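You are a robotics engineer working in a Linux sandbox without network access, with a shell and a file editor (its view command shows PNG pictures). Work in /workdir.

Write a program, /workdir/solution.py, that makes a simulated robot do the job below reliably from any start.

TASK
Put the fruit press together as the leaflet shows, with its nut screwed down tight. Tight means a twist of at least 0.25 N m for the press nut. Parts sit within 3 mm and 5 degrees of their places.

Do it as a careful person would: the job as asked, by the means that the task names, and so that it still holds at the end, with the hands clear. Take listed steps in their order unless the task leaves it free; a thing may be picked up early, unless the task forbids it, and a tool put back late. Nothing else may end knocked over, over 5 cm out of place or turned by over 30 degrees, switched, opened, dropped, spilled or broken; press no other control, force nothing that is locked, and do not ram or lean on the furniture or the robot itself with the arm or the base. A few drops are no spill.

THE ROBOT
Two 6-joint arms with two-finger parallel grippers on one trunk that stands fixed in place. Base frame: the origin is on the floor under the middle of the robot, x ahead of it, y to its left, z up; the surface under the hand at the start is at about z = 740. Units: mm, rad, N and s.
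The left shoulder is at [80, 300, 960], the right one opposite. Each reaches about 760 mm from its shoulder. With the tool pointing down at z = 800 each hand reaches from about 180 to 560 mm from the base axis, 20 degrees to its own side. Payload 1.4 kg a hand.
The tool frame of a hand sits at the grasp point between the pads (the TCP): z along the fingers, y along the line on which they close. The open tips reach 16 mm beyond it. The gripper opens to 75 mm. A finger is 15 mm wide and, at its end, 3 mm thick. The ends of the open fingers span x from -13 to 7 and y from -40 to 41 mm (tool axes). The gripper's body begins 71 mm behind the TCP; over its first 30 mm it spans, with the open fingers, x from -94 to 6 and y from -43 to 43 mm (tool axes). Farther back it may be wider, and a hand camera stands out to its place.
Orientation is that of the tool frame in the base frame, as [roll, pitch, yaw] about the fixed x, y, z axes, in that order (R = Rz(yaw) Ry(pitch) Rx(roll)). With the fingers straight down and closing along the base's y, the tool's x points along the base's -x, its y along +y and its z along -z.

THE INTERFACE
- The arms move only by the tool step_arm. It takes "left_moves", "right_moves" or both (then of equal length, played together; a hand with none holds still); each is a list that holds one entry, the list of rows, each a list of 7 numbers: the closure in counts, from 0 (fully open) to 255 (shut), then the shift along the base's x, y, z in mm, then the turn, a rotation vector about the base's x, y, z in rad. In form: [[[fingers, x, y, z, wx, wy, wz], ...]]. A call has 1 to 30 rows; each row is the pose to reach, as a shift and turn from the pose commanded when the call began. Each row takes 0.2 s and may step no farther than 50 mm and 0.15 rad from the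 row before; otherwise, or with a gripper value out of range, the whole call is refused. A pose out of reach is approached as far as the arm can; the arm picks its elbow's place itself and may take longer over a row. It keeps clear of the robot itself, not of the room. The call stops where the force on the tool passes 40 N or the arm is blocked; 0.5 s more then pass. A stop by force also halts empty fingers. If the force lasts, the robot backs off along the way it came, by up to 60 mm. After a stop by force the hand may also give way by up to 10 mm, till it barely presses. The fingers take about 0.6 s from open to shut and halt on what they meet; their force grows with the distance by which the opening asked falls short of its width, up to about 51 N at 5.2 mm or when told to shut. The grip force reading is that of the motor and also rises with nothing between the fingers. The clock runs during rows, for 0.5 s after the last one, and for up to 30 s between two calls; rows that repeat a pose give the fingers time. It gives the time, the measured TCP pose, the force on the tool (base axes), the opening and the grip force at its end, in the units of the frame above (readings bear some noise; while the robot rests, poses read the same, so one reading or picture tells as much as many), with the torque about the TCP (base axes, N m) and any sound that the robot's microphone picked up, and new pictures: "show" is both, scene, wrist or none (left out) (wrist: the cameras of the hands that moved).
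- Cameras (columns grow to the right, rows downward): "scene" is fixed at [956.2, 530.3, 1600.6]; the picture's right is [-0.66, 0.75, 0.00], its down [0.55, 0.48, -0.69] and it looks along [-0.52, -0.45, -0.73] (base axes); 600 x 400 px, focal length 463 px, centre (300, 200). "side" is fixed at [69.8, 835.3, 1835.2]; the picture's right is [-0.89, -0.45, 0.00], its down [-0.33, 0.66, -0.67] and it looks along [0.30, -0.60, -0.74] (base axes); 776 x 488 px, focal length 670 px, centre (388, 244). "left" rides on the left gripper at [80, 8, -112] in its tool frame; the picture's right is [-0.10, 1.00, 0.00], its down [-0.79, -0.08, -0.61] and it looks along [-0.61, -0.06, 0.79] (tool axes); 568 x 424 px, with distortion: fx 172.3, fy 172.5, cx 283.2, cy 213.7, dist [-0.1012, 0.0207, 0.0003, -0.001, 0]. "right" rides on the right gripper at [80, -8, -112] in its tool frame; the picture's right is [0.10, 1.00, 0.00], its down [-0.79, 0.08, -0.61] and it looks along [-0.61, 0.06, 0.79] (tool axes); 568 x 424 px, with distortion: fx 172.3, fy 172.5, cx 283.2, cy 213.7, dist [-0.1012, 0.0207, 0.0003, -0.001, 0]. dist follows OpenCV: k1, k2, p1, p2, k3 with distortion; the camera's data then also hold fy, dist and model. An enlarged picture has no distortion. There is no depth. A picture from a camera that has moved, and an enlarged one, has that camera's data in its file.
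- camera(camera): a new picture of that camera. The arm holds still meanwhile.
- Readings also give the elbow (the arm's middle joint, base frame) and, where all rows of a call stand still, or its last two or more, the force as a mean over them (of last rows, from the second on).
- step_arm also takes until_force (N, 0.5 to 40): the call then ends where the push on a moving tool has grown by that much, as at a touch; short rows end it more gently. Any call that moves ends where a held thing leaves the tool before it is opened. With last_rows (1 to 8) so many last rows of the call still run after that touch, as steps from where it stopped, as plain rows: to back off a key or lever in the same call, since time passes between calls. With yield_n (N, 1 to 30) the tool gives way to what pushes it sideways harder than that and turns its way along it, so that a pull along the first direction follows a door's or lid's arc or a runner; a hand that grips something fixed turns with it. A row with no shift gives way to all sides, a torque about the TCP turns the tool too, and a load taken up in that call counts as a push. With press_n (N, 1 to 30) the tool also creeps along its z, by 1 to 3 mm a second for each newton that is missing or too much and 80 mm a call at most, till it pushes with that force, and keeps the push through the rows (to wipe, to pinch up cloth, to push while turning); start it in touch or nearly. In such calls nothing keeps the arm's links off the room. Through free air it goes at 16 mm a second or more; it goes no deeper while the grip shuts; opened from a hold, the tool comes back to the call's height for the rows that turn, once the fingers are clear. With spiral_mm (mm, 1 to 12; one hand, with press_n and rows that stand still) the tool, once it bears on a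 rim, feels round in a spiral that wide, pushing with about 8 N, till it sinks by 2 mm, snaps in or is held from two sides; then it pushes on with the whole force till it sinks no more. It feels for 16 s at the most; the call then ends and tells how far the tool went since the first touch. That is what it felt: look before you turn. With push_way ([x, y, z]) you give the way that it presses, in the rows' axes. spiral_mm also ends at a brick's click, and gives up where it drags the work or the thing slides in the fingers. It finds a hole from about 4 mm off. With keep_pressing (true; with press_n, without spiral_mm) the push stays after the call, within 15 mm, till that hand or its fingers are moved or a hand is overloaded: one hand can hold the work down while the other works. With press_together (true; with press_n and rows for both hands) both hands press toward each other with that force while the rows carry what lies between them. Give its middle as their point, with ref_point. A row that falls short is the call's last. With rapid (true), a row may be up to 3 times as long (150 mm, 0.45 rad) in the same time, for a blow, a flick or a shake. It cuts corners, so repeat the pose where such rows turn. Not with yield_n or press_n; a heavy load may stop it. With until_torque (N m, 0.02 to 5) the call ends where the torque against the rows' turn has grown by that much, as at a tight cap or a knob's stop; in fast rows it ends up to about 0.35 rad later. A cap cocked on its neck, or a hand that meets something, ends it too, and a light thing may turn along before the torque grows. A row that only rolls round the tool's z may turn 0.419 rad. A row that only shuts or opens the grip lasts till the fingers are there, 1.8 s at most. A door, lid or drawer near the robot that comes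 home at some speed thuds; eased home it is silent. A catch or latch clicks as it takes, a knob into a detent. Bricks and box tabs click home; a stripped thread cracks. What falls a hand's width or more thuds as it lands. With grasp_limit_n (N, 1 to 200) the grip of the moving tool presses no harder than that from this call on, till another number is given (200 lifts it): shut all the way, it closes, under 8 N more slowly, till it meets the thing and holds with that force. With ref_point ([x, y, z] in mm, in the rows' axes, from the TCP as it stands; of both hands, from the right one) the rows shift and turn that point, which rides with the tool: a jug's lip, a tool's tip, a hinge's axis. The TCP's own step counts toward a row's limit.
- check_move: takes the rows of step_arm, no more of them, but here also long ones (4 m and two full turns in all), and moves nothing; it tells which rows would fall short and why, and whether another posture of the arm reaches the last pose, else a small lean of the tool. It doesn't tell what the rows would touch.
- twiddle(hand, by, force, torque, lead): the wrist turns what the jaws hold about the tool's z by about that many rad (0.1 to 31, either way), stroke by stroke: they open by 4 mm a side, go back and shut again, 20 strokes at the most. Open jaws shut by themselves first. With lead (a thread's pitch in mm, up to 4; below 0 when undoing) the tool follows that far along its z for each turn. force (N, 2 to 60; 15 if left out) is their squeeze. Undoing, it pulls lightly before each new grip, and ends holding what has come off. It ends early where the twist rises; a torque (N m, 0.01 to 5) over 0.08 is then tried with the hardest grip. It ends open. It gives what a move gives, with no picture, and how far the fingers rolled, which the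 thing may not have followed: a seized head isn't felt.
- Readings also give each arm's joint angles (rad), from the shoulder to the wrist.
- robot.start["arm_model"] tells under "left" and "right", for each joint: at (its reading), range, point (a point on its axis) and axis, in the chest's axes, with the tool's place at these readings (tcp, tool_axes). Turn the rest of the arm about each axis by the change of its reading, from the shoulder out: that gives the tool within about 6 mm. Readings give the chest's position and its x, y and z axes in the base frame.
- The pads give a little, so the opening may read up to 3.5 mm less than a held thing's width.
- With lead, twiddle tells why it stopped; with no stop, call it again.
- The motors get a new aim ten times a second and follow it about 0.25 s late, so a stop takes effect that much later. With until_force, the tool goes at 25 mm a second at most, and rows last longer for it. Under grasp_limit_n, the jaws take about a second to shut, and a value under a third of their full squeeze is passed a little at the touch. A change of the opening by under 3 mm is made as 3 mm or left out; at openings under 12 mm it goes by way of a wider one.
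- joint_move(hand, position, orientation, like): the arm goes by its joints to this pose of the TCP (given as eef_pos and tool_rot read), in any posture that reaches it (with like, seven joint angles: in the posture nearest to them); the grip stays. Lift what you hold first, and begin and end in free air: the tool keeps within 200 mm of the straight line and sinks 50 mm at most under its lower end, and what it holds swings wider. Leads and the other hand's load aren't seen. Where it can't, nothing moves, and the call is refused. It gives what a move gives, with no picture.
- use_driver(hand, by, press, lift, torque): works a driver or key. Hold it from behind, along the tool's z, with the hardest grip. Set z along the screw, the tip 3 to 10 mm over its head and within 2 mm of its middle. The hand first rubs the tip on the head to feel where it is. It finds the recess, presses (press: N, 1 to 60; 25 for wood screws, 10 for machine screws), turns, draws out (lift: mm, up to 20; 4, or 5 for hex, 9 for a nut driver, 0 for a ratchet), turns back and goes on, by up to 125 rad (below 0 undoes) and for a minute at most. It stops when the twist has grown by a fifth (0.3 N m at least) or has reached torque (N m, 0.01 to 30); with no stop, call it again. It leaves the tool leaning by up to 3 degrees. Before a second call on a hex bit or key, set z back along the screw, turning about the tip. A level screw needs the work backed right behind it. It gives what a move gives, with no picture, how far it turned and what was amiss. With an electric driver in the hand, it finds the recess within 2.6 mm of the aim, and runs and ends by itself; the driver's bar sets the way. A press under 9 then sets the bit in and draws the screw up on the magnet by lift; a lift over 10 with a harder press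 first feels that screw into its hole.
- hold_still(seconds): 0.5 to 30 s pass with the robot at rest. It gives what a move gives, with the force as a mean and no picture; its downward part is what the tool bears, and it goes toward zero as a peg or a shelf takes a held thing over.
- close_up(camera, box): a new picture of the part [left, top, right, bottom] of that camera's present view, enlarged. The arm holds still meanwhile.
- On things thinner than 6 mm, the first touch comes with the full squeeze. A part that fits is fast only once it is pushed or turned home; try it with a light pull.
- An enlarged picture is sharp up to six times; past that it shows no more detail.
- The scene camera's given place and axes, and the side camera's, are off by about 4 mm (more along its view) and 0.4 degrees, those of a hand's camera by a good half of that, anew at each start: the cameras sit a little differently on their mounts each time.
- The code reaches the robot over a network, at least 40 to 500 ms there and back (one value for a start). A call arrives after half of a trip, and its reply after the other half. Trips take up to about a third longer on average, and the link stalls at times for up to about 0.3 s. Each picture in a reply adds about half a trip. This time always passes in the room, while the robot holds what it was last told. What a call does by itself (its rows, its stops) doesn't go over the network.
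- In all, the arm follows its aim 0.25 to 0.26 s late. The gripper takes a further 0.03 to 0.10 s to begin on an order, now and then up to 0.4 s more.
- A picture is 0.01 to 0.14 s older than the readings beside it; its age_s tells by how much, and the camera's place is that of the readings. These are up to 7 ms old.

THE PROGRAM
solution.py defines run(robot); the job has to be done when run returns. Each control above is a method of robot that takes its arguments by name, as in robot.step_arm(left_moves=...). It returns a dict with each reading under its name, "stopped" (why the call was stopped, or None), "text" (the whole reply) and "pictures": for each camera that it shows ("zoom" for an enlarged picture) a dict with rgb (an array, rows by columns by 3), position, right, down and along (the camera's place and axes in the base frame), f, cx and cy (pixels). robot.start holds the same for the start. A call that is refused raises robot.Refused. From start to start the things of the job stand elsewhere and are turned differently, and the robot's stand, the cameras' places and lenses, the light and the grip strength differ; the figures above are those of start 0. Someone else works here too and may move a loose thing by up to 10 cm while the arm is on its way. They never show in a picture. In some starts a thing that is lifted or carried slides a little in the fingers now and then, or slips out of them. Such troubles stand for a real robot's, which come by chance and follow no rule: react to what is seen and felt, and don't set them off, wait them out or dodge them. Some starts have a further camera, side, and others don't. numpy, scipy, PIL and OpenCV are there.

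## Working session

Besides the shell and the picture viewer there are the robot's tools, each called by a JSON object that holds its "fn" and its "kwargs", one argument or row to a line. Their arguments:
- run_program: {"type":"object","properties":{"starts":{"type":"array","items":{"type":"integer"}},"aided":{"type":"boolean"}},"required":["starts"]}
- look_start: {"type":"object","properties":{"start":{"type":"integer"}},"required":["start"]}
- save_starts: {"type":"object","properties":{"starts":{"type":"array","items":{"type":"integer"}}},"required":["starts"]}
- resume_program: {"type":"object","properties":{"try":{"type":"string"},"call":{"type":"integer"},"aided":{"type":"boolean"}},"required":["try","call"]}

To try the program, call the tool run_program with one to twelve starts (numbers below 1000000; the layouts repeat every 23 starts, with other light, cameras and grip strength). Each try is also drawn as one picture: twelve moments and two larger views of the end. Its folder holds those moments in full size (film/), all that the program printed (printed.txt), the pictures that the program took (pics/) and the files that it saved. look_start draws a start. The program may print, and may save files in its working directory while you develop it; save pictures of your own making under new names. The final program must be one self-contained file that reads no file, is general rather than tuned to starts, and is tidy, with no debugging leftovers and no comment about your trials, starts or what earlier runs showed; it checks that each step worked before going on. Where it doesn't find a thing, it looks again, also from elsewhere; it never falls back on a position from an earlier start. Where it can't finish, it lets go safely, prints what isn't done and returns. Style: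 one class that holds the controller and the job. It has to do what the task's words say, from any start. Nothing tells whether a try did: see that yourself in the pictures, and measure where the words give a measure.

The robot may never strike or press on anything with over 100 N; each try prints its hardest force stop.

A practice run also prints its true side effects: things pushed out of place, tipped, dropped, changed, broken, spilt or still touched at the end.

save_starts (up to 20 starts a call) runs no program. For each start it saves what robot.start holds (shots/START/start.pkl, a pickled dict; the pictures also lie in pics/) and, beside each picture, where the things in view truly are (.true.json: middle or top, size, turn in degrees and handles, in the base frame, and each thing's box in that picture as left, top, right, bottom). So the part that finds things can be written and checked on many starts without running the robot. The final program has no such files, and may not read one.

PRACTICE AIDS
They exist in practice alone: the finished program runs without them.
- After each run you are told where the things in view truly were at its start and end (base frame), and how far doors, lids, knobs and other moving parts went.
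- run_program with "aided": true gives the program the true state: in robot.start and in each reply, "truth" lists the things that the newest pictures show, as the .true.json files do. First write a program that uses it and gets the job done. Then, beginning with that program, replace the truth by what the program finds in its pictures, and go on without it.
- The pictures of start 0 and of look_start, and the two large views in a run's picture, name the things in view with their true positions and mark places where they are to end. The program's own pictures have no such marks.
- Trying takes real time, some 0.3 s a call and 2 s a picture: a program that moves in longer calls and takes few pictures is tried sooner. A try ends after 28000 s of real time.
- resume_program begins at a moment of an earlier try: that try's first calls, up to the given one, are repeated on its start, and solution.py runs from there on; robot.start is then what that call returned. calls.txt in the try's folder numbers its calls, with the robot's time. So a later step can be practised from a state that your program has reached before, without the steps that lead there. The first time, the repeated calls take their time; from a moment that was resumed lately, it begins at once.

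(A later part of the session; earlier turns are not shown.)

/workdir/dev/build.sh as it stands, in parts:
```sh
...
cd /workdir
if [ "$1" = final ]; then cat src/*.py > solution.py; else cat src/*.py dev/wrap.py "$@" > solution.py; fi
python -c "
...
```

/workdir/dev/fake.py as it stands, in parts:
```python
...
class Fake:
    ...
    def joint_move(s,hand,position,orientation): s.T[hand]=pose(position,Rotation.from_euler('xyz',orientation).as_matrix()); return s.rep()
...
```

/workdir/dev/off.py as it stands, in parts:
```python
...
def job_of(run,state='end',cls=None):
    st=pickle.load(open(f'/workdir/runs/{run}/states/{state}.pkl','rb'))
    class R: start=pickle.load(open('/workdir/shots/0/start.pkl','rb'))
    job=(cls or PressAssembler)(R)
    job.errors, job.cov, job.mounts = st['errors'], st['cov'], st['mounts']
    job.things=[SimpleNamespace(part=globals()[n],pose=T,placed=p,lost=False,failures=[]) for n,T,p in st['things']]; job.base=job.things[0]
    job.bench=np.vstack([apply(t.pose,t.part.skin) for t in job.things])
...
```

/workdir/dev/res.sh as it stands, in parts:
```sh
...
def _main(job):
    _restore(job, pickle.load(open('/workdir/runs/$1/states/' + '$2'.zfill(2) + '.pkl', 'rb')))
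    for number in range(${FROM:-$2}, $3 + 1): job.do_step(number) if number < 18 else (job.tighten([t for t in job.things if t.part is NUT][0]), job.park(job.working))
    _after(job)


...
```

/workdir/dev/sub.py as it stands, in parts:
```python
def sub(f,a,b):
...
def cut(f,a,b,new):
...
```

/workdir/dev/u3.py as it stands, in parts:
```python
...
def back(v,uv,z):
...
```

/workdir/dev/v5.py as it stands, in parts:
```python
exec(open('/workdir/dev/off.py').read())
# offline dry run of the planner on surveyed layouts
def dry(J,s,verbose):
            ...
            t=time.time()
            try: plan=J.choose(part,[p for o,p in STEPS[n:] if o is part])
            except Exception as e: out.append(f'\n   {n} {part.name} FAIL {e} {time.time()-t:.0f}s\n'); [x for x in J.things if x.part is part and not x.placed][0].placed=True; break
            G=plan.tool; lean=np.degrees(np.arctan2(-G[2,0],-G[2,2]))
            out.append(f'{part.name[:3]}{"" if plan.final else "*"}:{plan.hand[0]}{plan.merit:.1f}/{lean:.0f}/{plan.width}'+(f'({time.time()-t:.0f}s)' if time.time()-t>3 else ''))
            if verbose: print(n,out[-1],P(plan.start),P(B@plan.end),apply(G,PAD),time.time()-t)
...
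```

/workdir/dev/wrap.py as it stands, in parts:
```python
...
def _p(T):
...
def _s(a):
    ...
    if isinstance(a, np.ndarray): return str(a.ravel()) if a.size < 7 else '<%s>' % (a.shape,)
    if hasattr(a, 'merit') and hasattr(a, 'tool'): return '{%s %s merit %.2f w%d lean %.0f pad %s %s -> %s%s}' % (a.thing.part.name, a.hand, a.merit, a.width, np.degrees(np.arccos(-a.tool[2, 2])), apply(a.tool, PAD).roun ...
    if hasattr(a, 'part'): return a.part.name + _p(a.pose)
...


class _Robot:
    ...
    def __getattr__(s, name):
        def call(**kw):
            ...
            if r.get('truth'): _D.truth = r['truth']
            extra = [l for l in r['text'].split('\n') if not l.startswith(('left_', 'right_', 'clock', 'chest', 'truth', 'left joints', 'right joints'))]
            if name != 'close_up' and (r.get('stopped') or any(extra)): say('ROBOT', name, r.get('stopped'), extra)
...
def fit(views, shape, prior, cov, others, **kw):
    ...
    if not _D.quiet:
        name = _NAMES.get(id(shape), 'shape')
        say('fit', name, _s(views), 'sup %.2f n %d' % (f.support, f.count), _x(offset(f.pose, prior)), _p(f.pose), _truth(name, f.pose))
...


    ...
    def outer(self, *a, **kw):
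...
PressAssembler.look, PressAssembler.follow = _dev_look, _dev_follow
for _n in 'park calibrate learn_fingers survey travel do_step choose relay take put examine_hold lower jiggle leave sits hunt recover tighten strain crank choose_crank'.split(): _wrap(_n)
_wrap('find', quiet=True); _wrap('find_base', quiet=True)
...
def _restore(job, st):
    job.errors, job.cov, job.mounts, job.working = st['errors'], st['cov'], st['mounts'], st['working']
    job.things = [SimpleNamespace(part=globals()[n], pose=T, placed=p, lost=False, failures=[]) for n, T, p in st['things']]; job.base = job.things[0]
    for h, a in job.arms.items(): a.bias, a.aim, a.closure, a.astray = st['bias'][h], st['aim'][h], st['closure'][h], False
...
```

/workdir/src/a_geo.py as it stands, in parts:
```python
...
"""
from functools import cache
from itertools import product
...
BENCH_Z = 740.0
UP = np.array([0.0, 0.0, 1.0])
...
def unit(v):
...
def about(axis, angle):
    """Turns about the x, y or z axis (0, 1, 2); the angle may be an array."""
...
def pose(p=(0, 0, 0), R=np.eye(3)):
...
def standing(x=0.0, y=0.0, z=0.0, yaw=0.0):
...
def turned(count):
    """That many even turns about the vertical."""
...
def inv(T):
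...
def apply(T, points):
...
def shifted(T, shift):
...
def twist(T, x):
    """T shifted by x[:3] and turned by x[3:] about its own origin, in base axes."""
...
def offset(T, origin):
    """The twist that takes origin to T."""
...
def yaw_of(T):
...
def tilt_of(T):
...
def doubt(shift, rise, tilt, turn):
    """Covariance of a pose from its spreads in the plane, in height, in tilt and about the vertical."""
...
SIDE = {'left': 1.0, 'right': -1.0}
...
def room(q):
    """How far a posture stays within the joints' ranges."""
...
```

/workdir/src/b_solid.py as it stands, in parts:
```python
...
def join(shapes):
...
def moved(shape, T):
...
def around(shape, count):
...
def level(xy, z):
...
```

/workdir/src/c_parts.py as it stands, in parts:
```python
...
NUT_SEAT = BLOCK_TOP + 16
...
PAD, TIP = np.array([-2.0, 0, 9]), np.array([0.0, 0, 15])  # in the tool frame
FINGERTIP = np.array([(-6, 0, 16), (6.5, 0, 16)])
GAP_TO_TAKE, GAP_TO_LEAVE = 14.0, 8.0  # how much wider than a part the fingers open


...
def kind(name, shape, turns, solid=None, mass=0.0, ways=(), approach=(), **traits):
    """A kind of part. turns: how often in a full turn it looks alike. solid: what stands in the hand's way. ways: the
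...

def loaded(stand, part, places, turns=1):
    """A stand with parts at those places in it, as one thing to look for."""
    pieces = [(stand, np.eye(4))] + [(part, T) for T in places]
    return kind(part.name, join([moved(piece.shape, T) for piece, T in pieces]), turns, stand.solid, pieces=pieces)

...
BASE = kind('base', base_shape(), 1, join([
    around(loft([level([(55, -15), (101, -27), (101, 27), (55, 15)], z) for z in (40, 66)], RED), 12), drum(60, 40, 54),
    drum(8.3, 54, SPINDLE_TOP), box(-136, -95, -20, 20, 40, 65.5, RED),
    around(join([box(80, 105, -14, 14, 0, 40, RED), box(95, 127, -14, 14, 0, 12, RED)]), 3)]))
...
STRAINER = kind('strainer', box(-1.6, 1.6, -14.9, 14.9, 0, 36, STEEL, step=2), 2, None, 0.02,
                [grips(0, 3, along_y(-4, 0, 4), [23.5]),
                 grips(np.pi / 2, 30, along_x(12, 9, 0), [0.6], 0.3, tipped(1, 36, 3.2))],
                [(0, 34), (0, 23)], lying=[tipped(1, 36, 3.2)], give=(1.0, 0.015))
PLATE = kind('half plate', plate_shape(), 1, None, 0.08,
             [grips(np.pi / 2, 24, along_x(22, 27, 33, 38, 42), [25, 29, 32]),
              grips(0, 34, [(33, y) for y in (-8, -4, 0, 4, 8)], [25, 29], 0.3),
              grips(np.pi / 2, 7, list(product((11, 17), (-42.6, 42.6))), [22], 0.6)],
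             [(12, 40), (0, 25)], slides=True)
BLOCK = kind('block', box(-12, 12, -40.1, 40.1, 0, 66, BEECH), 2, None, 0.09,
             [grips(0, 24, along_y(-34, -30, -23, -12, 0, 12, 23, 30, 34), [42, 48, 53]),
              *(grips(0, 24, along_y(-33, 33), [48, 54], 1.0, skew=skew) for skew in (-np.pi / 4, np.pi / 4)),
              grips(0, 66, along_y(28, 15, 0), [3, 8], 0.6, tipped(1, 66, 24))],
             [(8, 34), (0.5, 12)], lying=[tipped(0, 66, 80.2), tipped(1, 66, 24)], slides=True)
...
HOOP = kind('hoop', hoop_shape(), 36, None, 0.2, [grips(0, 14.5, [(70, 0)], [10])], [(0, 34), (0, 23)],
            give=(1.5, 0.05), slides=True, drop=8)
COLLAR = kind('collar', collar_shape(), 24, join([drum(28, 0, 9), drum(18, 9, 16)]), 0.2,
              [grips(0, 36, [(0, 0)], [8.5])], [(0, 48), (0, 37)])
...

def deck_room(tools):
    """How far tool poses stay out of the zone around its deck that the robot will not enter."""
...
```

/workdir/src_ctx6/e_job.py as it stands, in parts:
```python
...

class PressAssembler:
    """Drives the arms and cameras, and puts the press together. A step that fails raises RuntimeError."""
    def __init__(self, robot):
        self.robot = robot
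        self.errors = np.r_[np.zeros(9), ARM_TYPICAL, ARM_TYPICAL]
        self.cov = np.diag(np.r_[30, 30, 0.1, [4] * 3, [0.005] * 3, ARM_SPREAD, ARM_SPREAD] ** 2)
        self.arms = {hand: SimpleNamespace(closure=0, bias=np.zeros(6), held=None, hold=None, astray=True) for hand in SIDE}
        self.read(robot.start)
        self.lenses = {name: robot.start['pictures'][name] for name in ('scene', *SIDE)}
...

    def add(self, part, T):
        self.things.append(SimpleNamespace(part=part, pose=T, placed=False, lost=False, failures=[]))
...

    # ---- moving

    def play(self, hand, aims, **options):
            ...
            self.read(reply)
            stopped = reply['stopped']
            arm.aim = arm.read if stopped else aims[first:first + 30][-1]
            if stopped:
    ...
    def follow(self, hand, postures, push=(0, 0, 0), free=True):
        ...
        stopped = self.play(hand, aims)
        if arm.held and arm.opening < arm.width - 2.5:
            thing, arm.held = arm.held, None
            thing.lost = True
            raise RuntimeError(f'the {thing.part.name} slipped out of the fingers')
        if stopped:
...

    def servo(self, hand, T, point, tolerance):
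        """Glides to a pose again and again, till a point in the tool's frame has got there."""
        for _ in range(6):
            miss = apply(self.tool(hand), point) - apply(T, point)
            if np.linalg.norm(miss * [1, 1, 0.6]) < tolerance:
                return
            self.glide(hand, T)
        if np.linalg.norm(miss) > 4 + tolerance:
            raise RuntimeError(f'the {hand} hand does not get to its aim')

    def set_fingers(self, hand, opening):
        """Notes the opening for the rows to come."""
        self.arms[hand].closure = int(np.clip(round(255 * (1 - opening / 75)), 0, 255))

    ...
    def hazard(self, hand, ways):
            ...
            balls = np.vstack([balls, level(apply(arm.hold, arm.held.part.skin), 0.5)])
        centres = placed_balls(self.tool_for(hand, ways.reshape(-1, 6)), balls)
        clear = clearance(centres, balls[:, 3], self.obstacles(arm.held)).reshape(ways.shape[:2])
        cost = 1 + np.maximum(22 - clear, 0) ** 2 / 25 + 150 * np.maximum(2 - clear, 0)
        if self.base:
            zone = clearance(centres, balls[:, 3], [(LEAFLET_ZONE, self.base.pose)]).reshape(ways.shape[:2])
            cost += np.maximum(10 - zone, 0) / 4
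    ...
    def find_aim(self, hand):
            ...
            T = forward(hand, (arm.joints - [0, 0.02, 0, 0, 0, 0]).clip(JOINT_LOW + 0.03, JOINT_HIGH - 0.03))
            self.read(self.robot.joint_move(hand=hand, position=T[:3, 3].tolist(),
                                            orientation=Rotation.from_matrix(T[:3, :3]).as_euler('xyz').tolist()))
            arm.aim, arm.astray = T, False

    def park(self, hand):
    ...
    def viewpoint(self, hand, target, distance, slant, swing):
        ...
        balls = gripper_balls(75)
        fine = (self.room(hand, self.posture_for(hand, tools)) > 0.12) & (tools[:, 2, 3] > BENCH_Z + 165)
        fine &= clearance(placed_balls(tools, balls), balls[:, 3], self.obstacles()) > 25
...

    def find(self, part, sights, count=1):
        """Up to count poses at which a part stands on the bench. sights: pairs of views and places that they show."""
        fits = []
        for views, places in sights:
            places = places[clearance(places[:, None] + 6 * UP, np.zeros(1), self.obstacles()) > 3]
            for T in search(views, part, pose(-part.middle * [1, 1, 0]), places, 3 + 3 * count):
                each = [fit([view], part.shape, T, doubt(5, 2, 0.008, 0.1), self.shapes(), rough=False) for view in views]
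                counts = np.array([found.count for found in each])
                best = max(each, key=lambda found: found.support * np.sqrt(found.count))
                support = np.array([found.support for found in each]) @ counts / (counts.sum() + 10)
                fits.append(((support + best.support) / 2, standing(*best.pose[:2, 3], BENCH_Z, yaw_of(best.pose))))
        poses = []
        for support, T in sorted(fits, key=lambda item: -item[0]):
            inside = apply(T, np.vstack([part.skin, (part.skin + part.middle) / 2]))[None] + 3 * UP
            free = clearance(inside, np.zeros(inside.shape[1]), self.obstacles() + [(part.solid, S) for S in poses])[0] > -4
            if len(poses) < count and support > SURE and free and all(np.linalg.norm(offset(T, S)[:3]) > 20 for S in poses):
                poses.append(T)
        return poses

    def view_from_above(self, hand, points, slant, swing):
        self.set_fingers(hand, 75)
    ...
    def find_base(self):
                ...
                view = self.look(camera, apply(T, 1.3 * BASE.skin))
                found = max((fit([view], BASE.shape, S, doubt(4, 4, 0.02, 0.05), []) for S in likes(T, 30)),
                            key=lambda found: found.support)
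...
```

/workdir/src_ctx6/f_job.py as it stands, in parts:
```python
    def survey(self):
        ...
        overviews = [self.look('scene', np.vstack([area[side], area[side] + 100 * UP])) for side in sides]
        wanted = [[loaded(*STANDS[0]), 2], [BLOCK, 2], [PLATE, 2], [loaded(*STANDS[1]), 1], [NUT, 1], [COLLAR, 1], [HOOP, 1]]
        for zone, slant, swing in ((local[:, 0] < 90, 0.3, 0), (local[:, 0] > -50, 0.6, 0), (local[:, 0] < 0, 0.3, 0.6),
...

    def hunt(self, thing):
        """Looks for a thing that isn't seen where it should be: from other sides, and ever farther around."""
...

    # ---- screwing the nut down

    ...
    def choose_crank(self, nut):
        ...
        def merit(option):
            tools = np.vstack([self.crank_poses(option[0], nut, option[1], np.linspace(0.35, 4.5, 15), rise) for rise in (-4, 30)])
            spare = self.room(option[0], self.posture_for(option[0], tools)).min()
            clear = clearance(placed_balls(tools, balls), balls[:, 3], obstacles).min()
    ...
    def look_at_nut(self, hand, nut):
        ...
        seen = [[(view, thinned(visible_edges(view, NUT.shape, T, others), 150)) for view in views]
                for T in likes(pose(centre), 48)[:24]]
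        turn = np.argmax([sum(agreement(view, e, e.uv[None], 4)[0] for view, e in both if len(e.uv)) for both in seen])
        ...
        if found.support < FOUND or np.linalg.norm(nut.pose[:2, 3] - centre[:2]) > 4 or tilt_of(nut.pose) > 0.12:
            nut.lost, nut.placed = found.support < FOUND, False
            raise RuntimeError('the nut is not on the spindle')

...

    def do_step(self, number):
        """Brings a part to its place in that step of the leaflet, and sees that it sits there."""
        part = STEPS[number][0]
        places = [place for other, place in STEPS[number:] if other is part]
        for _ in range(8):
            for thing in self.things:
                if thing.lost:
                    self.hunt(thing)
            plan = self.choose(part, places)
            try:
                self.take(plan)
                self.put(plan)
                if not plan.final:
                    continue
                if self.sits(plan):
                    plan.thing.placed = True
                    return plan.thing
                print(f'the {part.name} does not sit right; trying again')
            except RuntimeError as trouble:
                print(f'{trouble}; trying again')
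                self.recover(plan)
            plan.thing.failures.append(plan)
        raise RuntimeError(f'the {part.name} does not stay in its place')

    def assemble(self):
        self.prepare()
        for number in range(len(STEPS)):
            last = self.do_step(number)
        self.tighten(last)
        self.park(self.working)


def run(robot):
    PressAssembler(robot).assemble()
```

```bash
cd /workdir; cat > /tmp/e.py <<'E'
exec(open('/workdir/dev/sub.py').read())
f='src/e_job.py'
sub(f,'''GAP_TO_TAKE, GAP_TO_LEAVE = 14.0, 8.0  # how much wider than a part the fingers open
''','''SET_DOWN = np.outer([25, 6], UP)  # the approach to a spot on the bench
''')
sub(f,'''        self.robot = robot
''','''        self.robot, self.troubles = robot, (RuntimeError, robot.Refused)
''')
sub(f,'''        self.arms = {hand: SimpleNamespace(closure=0, bias=np.zeros(6), held=None, hold=None, astray=True) for hand in SIDE}
''','''        self.arms = {hand: SimpleNamespace(closure=0, bias=np.zeros(6), held=None, astray=True) for hand in SIDE}
''')
cut(f,'    def add(self, part, T):','    # ---- moving','''    def spare(self, hand, tools):
        """How far tool poses stay within what the arm can do, in rad."""
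        return np.minimum(self.room(hand, self.posture_for(hand, tools)), deck_room(tools) / 200)

    def add(self, part, T):
        self.things.append(Thing(part, T))
        return self.things[-1]

    def move_held(self):
        for hand, arm in self.arms.items():
            if arm.held:
                arm.held.pose = self.tool(hand) @ arm.hold

    def shapes(self, *but):
        return [(thing.part.shape, thing.pose) for thing in self.things if thing not in but and not thing.lost]

    def obstacles(self, *but):
        things = [(thing.part.solid, thing.pose) for thing in self.things if thing not in but]
        return things + [(TRUNK, standing(z=BENCH_Z))]

    def in_press(self, thing):
        skin = apply(inv(self.base.pose) @ thing.pose, thing.part.skin)
        return np.hypot(*skin.mean(0)[:2]) < 125 and skin[:, 2].min() > 30

    def slots(self, part):
        """Each place for a part in the stands: the stand, the pose, and the thing that is in it, if any."""
        for kind_of_stand, content, places in STANDS:
            for stand, place in product(self.things, places if content is part else ()):
                if stand.part is kind_of_stand:
                    T = stand.pose @ place
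                    inside = [thing for thing in self.things if thing.part is part and not thing.lost
                              and np.linalg.norm(apart(part, thing.pose, T) * [1, 1, 2, 60, 60, 30]) < 15]
                    yield stand, T, (inside or [None])[0]

    def contents(self, stand):
        return [thing for _, part, _ in STANDS for other, _, thing in self.slots(part) if thing and other is stand]

    def with_contents(self, thing):
        """The kind of a thing; of a stand, with what it holds."""
        contents = self.contents(thing)
        places = [inv(thing.pose) @ content.pose for content in contents]
        return loaded(thing.part, contents[0].part, places) if contents else thing.part

    def relocate(self, thing, T):
        for content in self.contents(thing):
            content.pose = T @ inv(thing.pose) @ content.pose
        thing.pose, thing.lost = T, False

''')
sub(f,'''            stopped = reply['stopped']
''','''            stopped = reply['stopped'] or ('out of reach' if 'out of reach' in reply['text'] else None)
''')
sub(f,'''        if arm.held and arm.opening < arm.width - 2.5:
            thing, arm.held = arm.held, None
            thing.lost = True
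''','''        if arm.held and arm.opening < max(arm.width - 2.5, arm.width / 2):
            thing, arm.held = arm.held, None
            thing.pose, thing.lost = shifted(thing.pose, (BENCH_Z - thing.pose[2, 3]) * UP), True
''')
cut(f,'    def servo(','    def set_fingers','''    def servo(self, hand, T, point, tolerance):
        """Glides to a pose again and again, till a point in the tool's frame has got there. Tells whether it came near."""
        arm, bias = self.arms[hand], self.arms[hand].bias
        for _ in range(6):
            miss = np.linalg.norm((apply(self.tool(hand), point) - apply(T, point)) * [1, 1, 0.6])
            if miss < tolerance:
                break
            self.glide(hand, T)
        if miss > tolerance + 3:
            arm.bias = bias
        return miss <= tolerance + 3

''')
cut(f,'        centres = placed_balls(self.tool_for(hand, ways','        if self.base:\n            zone','''        tools = self.tool_for(hand, ways)
        centres = placed_balls(tools.reshape(-1, 4, 4), balls)
        clear = clearance(centres, balls[:, 3], self.obstacles(arm.held)).reshape(ways.shape[:2])
        cost = 1 + np.maximum(22 - clear, 0) ** 2 / 25 + 150 * np.maximum(2 - clear, 0)
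        cost += np.maximum(35 - deck_room(tools), 0) ** 2 / 40
''')
sub(f,'''            self.read(self.robot.joint_move(hand=hand, position=T[:3, 3].tolist(),
                                            orientation=Rotation.from_matrix(T[:3, :3]).as_euler('xyz').tolist()))
            arm.aim, arm.astray = T, False
''','''            angles = Rotation.from_matrix(T[:3, :3]).as_euler('xyz')
            with suppress(self.robot.Refused):
                self.read(self.robot.joint_move(hand=hand, position=T[:3, 3].tolist(), orientation=angles.tolist()))
                arm.aim, arm.astray = T, False
''')
sub(f,'''(self.room(hand, self.posture_for(hand, tools)) > 0.12)''','''(self.spare(hand, tools) > 0.12)''')
cut(f,'    def find(self','    def view_from_above','''    def find(self, part, sights, count=1):
        """Up to count poses at which a part stands on the bench. sights: pairs of views and places that they show."""
        fits = []
        for views, places in sights:
            places = places[clearance(places[:, None] + 6 * UP, np.zeros(1), self.obstacles()) > 3]
            for T in search(views, part, part.rests[0], places, 3 + 3 * count):
                each = [fit([view], part.shape, T, doubt(5, 2, 0.008, 0.1), self.shapes(), False) for view in views]
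                counts = np.array([found.count for found in each])
                best = max(each, key=lambda found: found.support * np.sqrt(found.count))
                support = np.array([found.support for found in each]) @ counts / (counts.sum() + 10)
                fits.append(((support + best.support) / 2, standing(*best.pose[:2, 3], BENCH_Z, yaw_of(best.pose))))
        poses = []
        for support, T in sorted(fits, key=lambda item: -item[0]):
            free = unhindered(part, T, self.obstacles() + [(part.solid, S) for S in poses])
            if support > SURE and free and all(np.linalg.norm(offset(T, S)[:3]) > 20 for S in poses):
                poses.append(T)
        return poses[:count]

''')
sub(f,'likes(T, 30)','T @ turned(30)')
sub(f,'''class PressAssembler:''','''Thing = make_dataclass('Thing', ['part', 'pose', ('placed', bool, False), ('lost', bool, False),
                                 ('failures', tuple, ())], eq=False)


class PressAssembler:''')
sub('src/a_geo.py','from functools import cache','from contextlib import suppress\nfrom dataclasses import make_dataclass\nfrom functools import cache')
sub('src/c_parts.py','def deck_room(tools):','''def unhindered(part, T, obstacles):
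    """Whether a part could be at that pose without running into the obstacles."""
    points = apply(T, np.vstack([part.skin, part.core]))
    return clearance(points[None], np.zeros(len(points)), obstacles, bench=0.6)[0] > -4


def over(tools, height):
    """Tool poses raised by that height, as far as that is possible without a shift along the closing line."""
    closing = tools[..., :3, 1]
    return shifted(tools, height * unit(UP - closing * closing[..., 2:]))


def deck_room(tools):''')
sub('src/c_parts.py','''def loaded(stand, part, places, turns=1):
    """A stand with parts at those places in it, as one thing to look for."""
    pieces = [(stand, np.eye(4))] + [(part, T) for T in places]
    return kind(part.name, join([moved(piece.shape, T) for piece, T in pieces]), turns, stand.solid, pieces=pieces)''','''def loaded(stand, part, places, turns=1):
    """A stand with parts at those places in it, as one thing to look for."""
    pieces = [(stand, np.eye(4))] + [(part, T) for T in places]
    return kind(part.name, join([moved(piece.shape, T) for piece, T in pieces]), turns, stand.solid, pieces=pieces)''')
f='src/f_job.py'
sub(f,'''[[loaded(*STANDS[0]), 2], [BLOCK, 2], [PLATE, 2], [loaded(*STANDS[1]), 1], [NUT, 1], [COLLAR, 1], [HOOP, 1]]''','''[[loaded(*STANDS[0], 2), 2], [BLOCK, 2], [PLATE, 2], [loaded(*STANDS[1], 2), 1], [NUT, 1], [COLLAR, 1],
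                  [HOOP, 1]]''')
cut(f,'    def hunt(self','    # ---- screwing','''    def make_out(self, thing, views, places, guesses):
        """Seeks a thing in the views: at the guesses, resting on the bench, or tumbled. Tells whether it is found."""
        part, others = self.with_contents(thing), self.shapes(thing, *self.contents(thing))
        gauges = [colour_gauge(view, part, others) for view in views]

        def gauge(points):
            return np.mean([one(points) for one in gauges], 0)

        resting = [T for rest in part.rests for T in search(views, part, rest, places, 4)]
        options = [(T, doubt(2.5, 1.5, 0.015, 0.05), 0.04) for T in [*guesses, *resting]]
        options += [(T, doubt(3, 3, 0.08, 0.08), 0) for T in search_tumbled(gauge, part, places, 8)]
        best = SURE
        for T, spread, bonus in options:
            found = fit(views, part.shape, T, spread, others)
            score = found.support * found.count / (found.count + 10) + 0.3 * gauge(apply(found.pose, part.core)) + bonus
            if score > best and unhindered(part, found.pose, others):
                best = score
                self.relocate(thing, found.pose)
        return not thing.lost

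    def hunt(self, thing, place):
        """Looks for a thing that isn't where it should be: from several sides, and ever farther around."""
        area = self.work_area(5)
        distances = np.linalg.norm((area - apply(thing.pose, thing.part.middle))[:, :2], axis=1)
        for radius in (140, 280, 1000):
            places, views = area[distances < radius], []
            points = np.vstack([places, places + 100 * UP])
            for slant, swing in ((0.55, 0.8), (0.55, -0.8), (0.25, 0)):
                views.append(self.view_from_above(self.nearest_hand(places), points, slant, swing))
                self.learn(views[-1], BASE.shape, self.press_pose, self.shapes(self.base))
                if swing <= 0:
                    views.append(self.look('scene', points))
                    if self.make_out(thing, views, places, [thing.pose, self.base.pose @ place]):
                        return
        raise RuntimeError(f'the {thing.part.name} is lost')

    # ---- planning

    def rate(self, part, poses, tools, openings, stops, obstacles, wanted):
        """For each hand and wanted grip on a part: its merit (0 where it won't do) in the best of the poses, and that
        pose. stops() gives the poses that the tool has to pass on its way to where it grips."""
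        merit, wanted = np.zeros((len(poses), 2, len(tools))), np.broadcast_to(wanted, (2, len(tools)))
        for side, hand in enumerate(SIDE):
            for opening in np.unique(openings[wanted[side]]):
                where, grip = np.nonzero(np.tile(wanted[side] & (openings == opening), (len(poses), 1)))
                ways, balls = np.array(stops(poses[where] @ tools[grip])), gripper_balls(opening)
                spare = self.spare(hand, ways).min(0)
                clear = np.where((spare > 0.03) & (np.abs(ways[0, :, 2, 1]) < 0.75), 5.0, -1.0)
                for way in ways:
                    fine = clear > -0.5
                    least = clearance(placed_balls(way[fine], balls), balls[:, 3], obstacles, 5, bench=4)
                    clear[fine] = np.minimum(clear[fine], least)
                worth = 1.5 + np.minimum(spare / 0.2, 1) + 0.3 * clear - part.grips.costs[grip] / 2
                merit[where, side, grip] = np.maximum(worth, 0.1) * (clear > -0.5)
        return SimpleNamespace(merit=merit.max(0), poses=poses[merit.argmax(0)])

    def ways_to_take(self, thing, T, wanted=True):
        part = thing.part
        return self.rate(part, T @ part.likes, part.grips.comes, part.grips.spans,
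                         lambda tools: [tools, over(tools, HOVER)], self.obstacles(thing), wanted)

    def ways_to_leave(self, thing, poses, shifts, wanted=True):
        part = thing.part
        ways = self.rate(part, np.vstack([T @ turned(part.fits) for T in poses]), part.grips.holds,
                         np.minimum(part.grips.widths + GAP_TO_LEAVE, 75),
                         lambda tools: [tools, *shifted(tools, shifts[:, None])], self.obstacles(thing), wanted)
        ways.shifts = shifts
        return ways

    def ways_to_place(self, thing, place):
        T = self.base.pose @ place
        return self.ways_to_leave(thing, [T], thing.part.approach @ T[:3, :3].T)

    def best_plan(self, thing, takes, leaves):
        """The best hand and grip that serve both to take a thing and to leave it. Grips that have failed count less."""
        grips = thing.part.grips
        merits = np.sqrt(takes.merit * leaves.merit) * [[1.03 if hand == self.working else 1] for hand in SIDE]
        for failed in thing.failures:
            merits[failed.side, grips.comes[:, :3, 2] @ failed.come[:3, 2] > 0.97] *= 0.85
        side, grip = np.unravel_index(merits.argmax(), merits.shape)
        return SimpleNamespace(thing=thing, side=side, hand=list(SIDE)[side], grip=grip, merit=merits.max(),
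                               come=grips.comes[grip], start=takes.poses[side, grip], shifts=leaves.shifts,
                               end=inv(self.base.pose) @ leaves.poses[side, grip], final=False, nudge=False)

    def free_slots(self, thing):
        return [T for _, T, inside in self.slots(thing.part) if inside in (None, thing)]

    def free_spots(self, thing, rests, most):
        """Poses in which a thing may rest on the bench for a while, in a mixed order that favours the near ones."""
        part, here = thing.part, apply(thing.pose, thing.part.middle)
        outline = cv2.convexHull(self.bench[:, :2].astype(np.float32))
        places = [p for p in level(here[:2] + np.mgrid[-315:316:35, -315:316:35].reshape(2, -1).T, BENCH_Z)
                  if cv2.pointPolygonTest(outline, tuple(p[:2]), True) > 25]
        yaws = np.arange(0, 2 * np.pi / part.turns, np.pi / 6)
        poses = np.reshape([standing(*p, yaw) @ rest for p, yaw, rest in product(places, yaws, rests)], (-1, 4, 4))
        skins = placed_balls(poses, part.skin) + UP
        poses = poses[clearance(skins, np.zeros(len(part.skin)), self.obstacles(thing), bench=100) > 12]
        order = np.linalg.norm(poses[:, :2, 3] - here[:2], axis=1) * np.random.default_rng(0).uniform(0.2, 1, len(poses))
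        return list(poses[np.argsort(order)[:most]])

    def relay(self, direct, takes, leaves):
        """A plan that sets a thing down where a hand can take it on from, if that beats the direct plan."""
        thing, part, slots = direct.thing, direct.thing.part, self.free_slots(direct.thing)
        fallen = abs(thing.pose[2, 2]) < 0.9
        rests = part.rests[1 if slots else 0:None if fallen else 1]
        spots = [(T, part.approach) for T in slots] + [(T, SET_DOWN) for T in self.free_spots(thing, rests, 300)]
        best, merit = direct, 1.15 * direct.merit
        utmost = 2 * np.sqrt(min(takes.merit.max(), leaves.merit.max()))
        for count, (T, shifts) in enumerate(spots):
            if merit >= min(GOOD + 0.8 - count / 60, 0.88 * utmost) and (merit > 0 or utmost == 0):
                break
            first = self.best_plan(thing, takes, self.ways_to_leave(thing, [T], shifts, takes.merit > 0))
            if first.merit > merit:
                onward = self.best_plan(thing, self.ways_to_take(thing, T, leaves.merit > 0), leaves)
                if onward.merit > merit:
                    best, merit = first, min(first.merit, onward.merit)
        return best

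    def plan_for(self, thing, takes, place):
        """The next move that brings a thing to a place, or nearer to that; its merit is 0 if there is none."""
        leaves = self.ways_to_place(thing, place)
        plan = self.best_plan(thing, takes, leaves)
        plan.final = True
        plan.nudge = thing.part.slides and self.sits(thing, place, 8)
        if plan.merit < GOOD and not plan.nudge:
            plan = self.relay(plan, takes, leaves)
        if plan.merit == 0 and abs(thing.pose[2, 2]) < 0.99:
            slots = self.free_slots(thing)
            upright = slots or self.free_spots(thing, thing.part.rests[:1], 12) or [thing.pose]
            leaves = self.ways_to_leave(thing, upright, thing.part.approach if slots else SET_DOWN)
            plan = self.relay(self.best_plan(thing, takes, leaves), takes, leaves)
        return plan

    def choose(self, loose, places):
        """A plan to bring one of the loose things to the first of the places, such that the other places find things
        too. A thing that has given trouble goes first."""
        takes = [self.ways_to_take(thing, thing.pose) for thing in loose]
        leaves = [self.ways_to_place(loose[0], place) for place in places]
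        merits = np.array([[self.best_plan(*pair, leave).merit for pair in zip(loose, takes)] for leave in leaves])
        merits[0] = 2 * merits[0] + [20 * bool(thing.failures) for thing in loose]
        merits[0, linear_sum_assignment(merits, maximize=True)[1][0]] = np.inf
        for index in np.argsort(-merits[0])[:3]:
            plan = self.plan_for(loose[index], takes[index], places[0])
            if plan.merit > 0:
                return plan
        raise RuntimeError(f'no hand can bring the {loose[0].part.name} to its place')

    # ---- handling

    def locate(self, hand, thing):
        """Measures where a thing is, from over it. A stand that holds it is easier to make out, and comes first."""
        skin, spread = apply(thing.pose, thing.part.skin), doubt(4, 1.5, 0.03 if thing.failures else 0.01, 0.06)
        if self.in_press(thing):
            views, spread = self.look_at_press(hand, skin), doubt(2, 2, 0.03, 0.04)
        else:
            views = [self.look(hand, np.vstack([skin + shift for shift in 14 * np.vstack([np.eye(3), -np.eye(3)])]))]
        for stand in [stand for stand, _, inside in self.slots(thing.part) if inside is thing]:
            found = fit(views, self.with_contents(stand).shape, stand.pose, doubt(4, 1.5, 0.005, 0.03),
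                        self.shapes(stand, *self.contents(stand)))
            if found.support < FOUND:
                stand.lost = True
                raise RuntimeError(f'the {stand.part.name} is not where it was')
            self.relocate(stand, found.pose)
            spread = doubt(1.5, 0.3, 0.015, 0.03) if thing.moved else doubt(0.3, 0.3, 0.004, 0.01)
        found = fit(views, thing.part.shape, thing.pose, spread, self.shapes(thing))
        if found.support < FOUND and found.count > 15:
            thing.lost = True
            raise RuntimeError(f'the {thing.part.name} is not where it was')
        thing.pose = found.pose

    def take(self, plan):
        """Grips a thing and, unless it is only to be nudged, lifts it."""
        hand, thing, arm, grips = plan.hand, plan.thing, self.arms[plan.hand], plan.thing.part.grips
        shallow = pose((thing.part.drop + 1.5) * plan.nudge * UP)
        thing.pose = plan.start
        self.set_fingers(hand, grips.spans[plan.grip])
        self.travel(hand, over(thing.pose @ plan.come, HOVER))
        self.locate(hand, thing)
        T = thing.pose @ shallow @ plan.come
        self.servo(hand, over(T, HOVER - 8), PAD, 3)
        self.glide(hand, over(T, 3))
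        thing.lost = thing.moved = True
        if not self.servo(hand, T, PAD, 1.5):
            raise RuntimeError(f'the fingers do not get around the {thing.part.name}')
        if apply(T, FINGERTIP)[:, 2].min() < BENCH_Z + 4 and thing.part is STRAINER:
            self.glide(hand, shifted(T, -4 * UP), free=False)
        self.move_fingers(hand, 0)
        width = grips.widths[plan.grip]
        if not max(width - 4.5, 1) < arm.opening < width + 3:
            raise RuntimeError(f'the fingers missed the {thing.part.name}')
        # Closing centres the part and squares it to the pads; the rest of the tool's miss stays in the hold.
        miss = offset(inv(T @ pose(PAD)) @ self.tool(hand) @ pose(PAD), np.eye(4)) * [1, 0, 1, 0, 1, 0]
        arm.hold = pose(PAD) @ inv(twist(np.eye(4), miss)) @ inv(shallow @ grips.holds[plan.grip] @ pose(PAD))
        arm.held, arm.width, arm.plan, thing.lost = thing, arm.opening, plan, False
        if not plan.nudge:
            skins = apply(thing.pose, thing.part.skin) + np.arange(2, LIFT + 1, 2)[:, None, None] * UP
            headroom = clearance(skins, np.zeros(skins.shape[1]), [(BASE.solid, self.base.pose)])
            tight = headroom < np.minimum(headroom[0] - 1, 1.9)
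            rise = max(2 * tight.argmax() - 3, 4) if tight.any() and not self.in_press(thing) else LIFT
            self.glide(hand, shifted(self.tool(hand), rise * UP), 8)

    def examine_hold(self, hand, margin):
        """Measures how the held thing lies in the fingers. A slide has to fit better by that margin to be believed."""
        arm, thing = self.arms[hand], self.arms[hand].held
        points = apply(thing.pose, thing.part.skin)
        views = self.look_at_press(hand, points) if self.in_press(thing) else [self.look(hand, points)]
        T, lever = self.tool(hand), np.eye(6)
        lever[:3, 3:] = np.cross(arm.hold[:3, 3] - PAD, np.eye(3))
        best, expected = FOUND, thing.pose
        for slide, swing in (thing.part.give, (3.5, 0.07), (8, 0.2)):
            spread = np.kron(np.eye(2), T[:3, :3]) @ lever * [slide, 0.5, slide, 0.008, swing, 0.015]
            found = fit(views, thing.part.shape, expected, spread @ spread.T, self.shapes(thing))
            if found.support > best:
                arm.hold, thing.pose = inv(T) @ found.pose, found.pose
            best = max(best, found.support + margin)

    def jiggle(self, hand, T, radius, force):
        """Presses down and feels round in a spiral, out to that radius and back."""
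        turns = np.arange(0, 3 + radius / 2, 1 / 7)[1:]
        radii = radius * np.minimum(turns / (turns[-1] - 0.5), 2 * (turns[-1] - turns))
        circle = about(2, 2 * np.pi * turns)[..., 0] * radii[:, None]
        self.follow(hand, self.posture_for(hand, shifted(T, circle)), push=-force * UP, free=False)

    def lower(self, hand, target, height):
        """Lowers the held thing from that height into its guides. Tells whether it went home."""
        arm, searches = self.arms[hand], [(3, 3), (6.5, 3), (4, 7)]
        T = target @ inv(arm.hold)

        def miss():
            return (arm.held.pose - target)[:3, 3]

        for stage in [height - 11, -3] if height > 15 else [-3]:
            self.glide(hand, shifted(T, stage * UP), 5, free=False)
            while miss()[2] > max(stage, 0) + 3 and searches:
                self.jiggle(hand, shifted(T, (miss()[2] - 2) * UP), *searches.pop(0))
        return miss()[2] < max(0.3 * height, 3) and np.hypot(*miss()[:2]) < 9

    def leave(self, hand):
        """Eases the arm, opens the fingers and draws them up."""
        arm = self.arms[hand]
        self.follow(hand, [self.posture(hand)], free=False)
        arm.held.lost, arm.held = True, None
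        self.move_fingers(hand, max(arm.opening + GAP_TO_LEAVE + 2, 13))
        self.glide(hand, shifted(self.tool(hand), LIFT * UP))

    def put(self, plan):
        """Brings the held thing to the plan's end and leaves it there."""
        hand, arm, thing = plan.hand, self.arms[plan.hand], plan.thing
        drop = thing.part.drop * (plan.final and not plan.nudge)

        def end(shift):
            return shifted(self.base.pose @ plan.end, shift)

        def servo(shift, tolerance):
            self.servo(hand, end(shift) @ inv(arm.hold), arm.hold[:3, 3], tolerance)

        if not plan.nudge:
            self.travel(hand, end(plan.shifts[0]) @ inv(arm.hold))
            for margin in (0.06 if thing.failures else 0.1, 0.03, 0.03):
                self.examine_hold(hand, margin)
                servo(plan.shifts[-1] + 4 * UP, 2.5)
                servo(plan.shifts[-1], 1.0)
                if plan.shifts is SET_DOWN:
                    self.glide(hand, end(-4 * UP) @ inv(arm.hold), 5, free=False)
                    break
                if self.lower(hand, end(drop * UP), plan.shifts[-1][2] - drop):
                    break
                self.glide(hand, end(plan.shifts[-1] + 8 * UP) @ inv(arm.hold), free=False)
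            else:
                raise RuntimeError(f'the {thing.part.name} does not go into its place')
        if plan.final and thing.part.slides:
            servo(max(thing.pose[2, 3] - end(0 * UP)[2, 3], drop) * UP, 1.2)
        self.leave(hand)
        thing.pose = end(0 * UP)
        if plan.final:
            views = self.look_at_press(hand, apply(thing.pose, thing.part.skin))
            found = fit(views, thing.part.shape, end(0 * UP), doubt(2, 1.5, 0.02, 0.03), self.shapes(thing))
            thing.pose, thing.lost = found.pose, found.support < 0.5
        else:
            thing.lost = False

    def sits(self, thing, place, play):
        """Whether a thing is in a place, give or take that play in the plane. The nut may be on its way down."""
        miss = apart(thing.part, thing.pose, self.base.pose @ place)
        turn = np.linalg.norm(miss[3:] if thing.part.fits < 10 else tilt_of(thing.pose))
        lowest = NUT_SEAT - place[2, 3] - 3 if thing.part is NUT else -3
        return np.hypot(*miss[:2]) < play and lowest < miss[2] < 3 + (thing.part is NUT) and turn < 0.05 + play / 100

    def unload(self, failed):
        """Sets down what a hand still holds after its plan has failed: in a stand, or else on the bench."""
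        thing, part, slots = failed.thing, failed.thing.part, self.free_slots(failed.thing)
        wanted = np.zeros((2, len(part.grips.costs)), bool)
        wanted[failed.side, failed.grip] = True
        options = [(self.free_spots(thing, [rest], 100), SET_DOWN) for rest in part.rests[::-1 if slots else 1]]
        for poses, shifts in [(slots if failed.final else [], part.approach)] + options:
            ways = poses and self.ways_to_leave(thing, poses, shifts, wanted)
            if ways and ways.merit.any():
                self.arms[failed.hand].plan = self.best_plan(thing, ways, ways)
                return self.put(self.arms[failed.hand].plan)
        raise RuntimeError(f'there is no room to set the {part.name} down')

    def free_hand(self):
        """Draws the working hand out of its trouble, and empties it."""
        if self.working:
            hand, arm = self.working, self.arms[self.working]
            arm.bias = np.zeros(6)
            self.find_aim(hand)
            if not arm.held:
                self.move_fingers(hand, arm.opening + GAP_TO_LEAVE + 2)
            self.glide(hand, shifted(self.tool(hand), (10 if arm.held else LIFT) * UP), free=False)
            if arm.held:
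                self.unload(arm.plan)

''')
sub(f,'''            spare = self.room(option[0], self.posture_for(option[0], tools)).min()''','''            spare = self.spare(option[0], tools).min()''')
sub(f,'''likes(pose(centre), 48)[:24]''','''pose(centre) @ turned(48)[:24]''')
sub(f,'''            nut.lost, nut.placed = found.support < FOUND, False
''','''            nut.lost = True
''')
cut(f,'    def do_step(self',None,'''    def do_step(self, number):
        """Brings a part to its place in that step of the leaflet, and sees that it sits there."""
        part, place = STEPS[number]
        loose = [thing for thing in self.things if thing.part is part and not thing.placed]
        troubles, troubled = 0, False
        for attempt in range(16):
            plan = None
            try:
                if troubled:
                    self.free_hand()
                troubled = False
                for thing in self.things:
                    if thing.lost:
                        self.hunt(thing, place)
                for thing in loose:
                    if self.sits(thing, place, min(2.2 + 0.2 * attempt, 3)):
                        if part is NUT:
                            self.tighten(thing)
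                        thing.placed = True
                        return
                plan = self.choose(loose, [place for other, place in STEPS[number:] if other is part])
                self.take(plan)
                self.put(plan)
            except self.troubles as trouble:
                troubles, troubled = troubles + 1, True
                if troubles > 6:
                    raise
                print(f'{trouble}; trying again')
            if plan and (troubled or plan.final):
                plan.thing.failures += (plan,)
        raise RuntimeError(f'the {part.name} does not stay in its place')

    def assemble(self):
        """Does the job as far as it can, tells what is left undone, and clears the hands away."""
        done = 0
        try:
            self.prepare()
            while done < len(STEPS):
                self.do_step(done)
                done += 1
            print('the press is put together and its nut is tight')
        except self.troubles as trouble:
            print(f'{trouble}. Not done: ' + ', '.join(dict.fromkeys(part.name for part, _ in STEPS[done:])))
        for _ in range(3):
            with suppress(*self.troubles):
                if done < len(STEPS):
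                    self.free_hand()
                if self.working:
                    self.park(self.working)
                return


def run(robot):
    PressAssembler(robot).assemble()
''')
sub('src/e_job.py','''('lost', bool, False),
                                 ('failures', tuple, ())], eq=False)''','''('lost', bool, False),
                                 ('moved', bool, False), ('failures', tuple, ())], eq=False)''')
# dev
f='dev/wrap.py'
sub(f,"hasattr(a, 'merit') and hasattr(a, 'tool'): return '{%s %s merit %.2f w%d lean %.0f pad %s %s -> %s%s}' % (a.thing.part.name, a.hand, a.merit, a.width, np.degrees(np.arccos(-a.tool[2, 2])), apply(a.tool, PAD).round(), _p(a.start), _p(a.end), '' if a.final else ' RELAY')",
 "hasattr(a, 'merit') and hasattr(a, 'come'): return '{%s %s merit %.2f w%d/%d lean %.0f pad %s %s -> %s%s}' % (a.thing.part.name, a.hand, a.merit, a.thing.part.grips.widths[a.grip], a.thing.part.grips.spans[a.grip], np.degrees(np.arctan2(-a.come[2, 0], -a.come[2, 2])), apply(a.come, PAD).round(), _p(a.start), _p(a.end), (' NUDGE' if a.nudge else '') if a.final else ' RELAY')\n    if hasattr(a, 'merit'): return 'ways'")
sub(f,"'park calibrate learn_fingers survey travel do_step choose relay take put examine_hold lower jiggle leave sits hunt recover tighten strain crank choose_crank'","'park calibrate learn_fingers survey travel do_step choose relay take put examine_hold lower jiggle leave hunt make_out free_hand unload tighten strain crank choose_crank'")
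sub(f,"job.things = [SimpleNamespace(part=globals()[n], pose=T, placed=p, lost=False, failures=[]) for n, T, p in st['things']]","job.things = [Thing(globals()[n], T, p) for n, T, p in st['things']]")
sub(f,"if not l.startswith(('left_', 'right_', 'clock', 'chest', 'truth', 'left joints', 'right joints'))","if not l.strip().startswith(('left_', 'right_', 'clock', 'chest', 'truth', 'left joints', 'right joints'))")
sub(f,"_NAMES.get(id(shape), 'shape')","_NAMES.get(id(shape), 'shape%d' % len(shape.looks))")
sub('dev/off.py',"job.things=[SimpleNamespace(part=globals()[n],pose=T,placed=p,lost=False,failures=[]) for n,T,p in st['things']]","job.things=[Thing(globals()[n],T,p) for n,T,p in st['things']]")
sub('dev/off.py',"class R: start=pickle.load(open('/workdir/shots/0/start.pkl','rb'))","class R: start=pickle.load(open('/workdir/shots/0/start.pkl','rb')); Refused=KeyError")
sub('dev/res.sh',"job.do_step(number) if number < 18 else (job.tighten([t for t in job.things if t.part is NUT][0]), job.park(job.working))","job.do_step(number) if number < 18 else job.park(job.working)")
sub('dev/v5.py',"J.choose(part,[p for o,p in STEPS[n:] if o is part])","J.choose([x for x in J.things if x.part is part and not x.placed],[p for o,p in STEPS[n:] if o is part])")
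sub('dev/v5.py',"G=plan.tool;","G=plan.come;")
sub('dev/v5.py',"{plan.width}","{part.grips.widths[plan.grip]:.0f}")
E
python /tmp/e.py && sed -i 's/def wrap_dummy//' dev/wrap.py && (time python dev/v5.py 0,2,5 & time python dev/v5.py 11,8,6; wait)
```

```text
11 str:l3.5/-15/3 hal:l4.1/5/24 hal:l2.7/-25/7 blo:l3.9/10/24 blo*:l3.0/65/24 blo:l3.8/55/24 sta:l4.1/10/10 sta:l4.1/10/10 sta:l4.1/25/10 sta:l4.1/25/10 sta:l4.1/10/10 sta:l4.0/45/10 sta:l3.9/10/10 sta:l2.7/70/10 sta:l3.2/60/33 sta:l3.2/65/33 hoo:l4.0/10/14 col:l4.0/40/36 nut:l4.1/10/34
0 str:l3.7/15/3 hal:r2.7/-20/34 hal:r2.7/-20/34 blo:r3.9/30/24 blo:r3.8/30/24 sta:l3.8/50/10 sta:r3.9/40/10 sta:l3.9/30/10 sta:r3.9/25/10 sta:r4.1/15/10 sta:r4.1/30/10 sta:r3.9/20/10 sta:l3.6/35/10 sta:l4.1/25/10 sta:l4.1/25/10 hoo:l4.0/25/14 col:l4.1/35/36 nut:l4.1/35/34
2 str:l3.7/15/3 hal:l2.6/55/7 hal*:r3.8/15/34 hal:r4.0/30/24 blo:r3.7/55/24 blo:r3.8/30/24 sta:l3.6/60/10 sta:r3.3/65/10 sta:l3.9/35/10 sta:r3.9/40/10 sta:r4.1/35/10 sta:r3.9/50/10 sta:l3.5/35/10 sta:l3.7/35/10 sta:r3.9/35/10 sta:l4.0/30/10 hoo:l3.9/35/14 
   16 collar FAIL no hand can bring the collar to its place 0s
 
   17 nut FAIL no hand can bring the nut to its place 0s

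8 str:r3.7/15/3 hal:r2.9/-30/34 hal:r2.9/-30/34 blo:r3.9/30/24 blo:r3.1/30/24 sta:r3.8/30/33 sta:r4.0/40/10 sta:r4.0/40/10 sta:r4.1/25/10 sta:r4.1/10/10 sta:r4.1/20/10 sta:r3.9/10/10 sta:r3.2/65/33 sta:r3.9/45/10 sta:l3.8/45/10 hoo:l3.8/50/14 col:r4.0/25/36 nut:r3.9/45/34
5 str:l3.3/-25/3 hal:l3.0/60/34 hal:l4.0/30/24 blo:l3.7/40/24 blo:l2.7/20/24 sta:l4.1/10/10 sta:l4.1/10/10 sta:l4.1/25/10 sta:l4.1/25/10 sta:l4.1/10/10 sta:l4.1/10/10 sta:l3.9/10/10 sta:l3.7/35/10 sta:l3.7/55/10 sta:l3.2/65/33 hoo:l4.0/10/14 col:l4.0/40/36 
   17 nut FAIL no hand can bring the nut to its place 0s

6 str:l3.7/20/3 hal:l2.6/55/7 hal:r2.9/60/34 blo:r3.2/50/24 blo:r3.1/30/24 sta:r3.7/45/33 sta:r3.8/55/10 sta:l3.9/40/10 sta:r3.9/30/10 sta:r4.1/25/10 sta:l3.9/35/10 sta:r3.7/30/10 sta:l3.5/40/10 sta:r3.7/60/10 sta:l3.9/35/10 hoo:l3.8/50/14 col:l4.0/45/36 nut:l4.0/45/34
real	0m22.182s
user	0m21.113s
sys	0m0.835s

real	0m22.357s
user	0m42.430s
sys	0m1.577s
```

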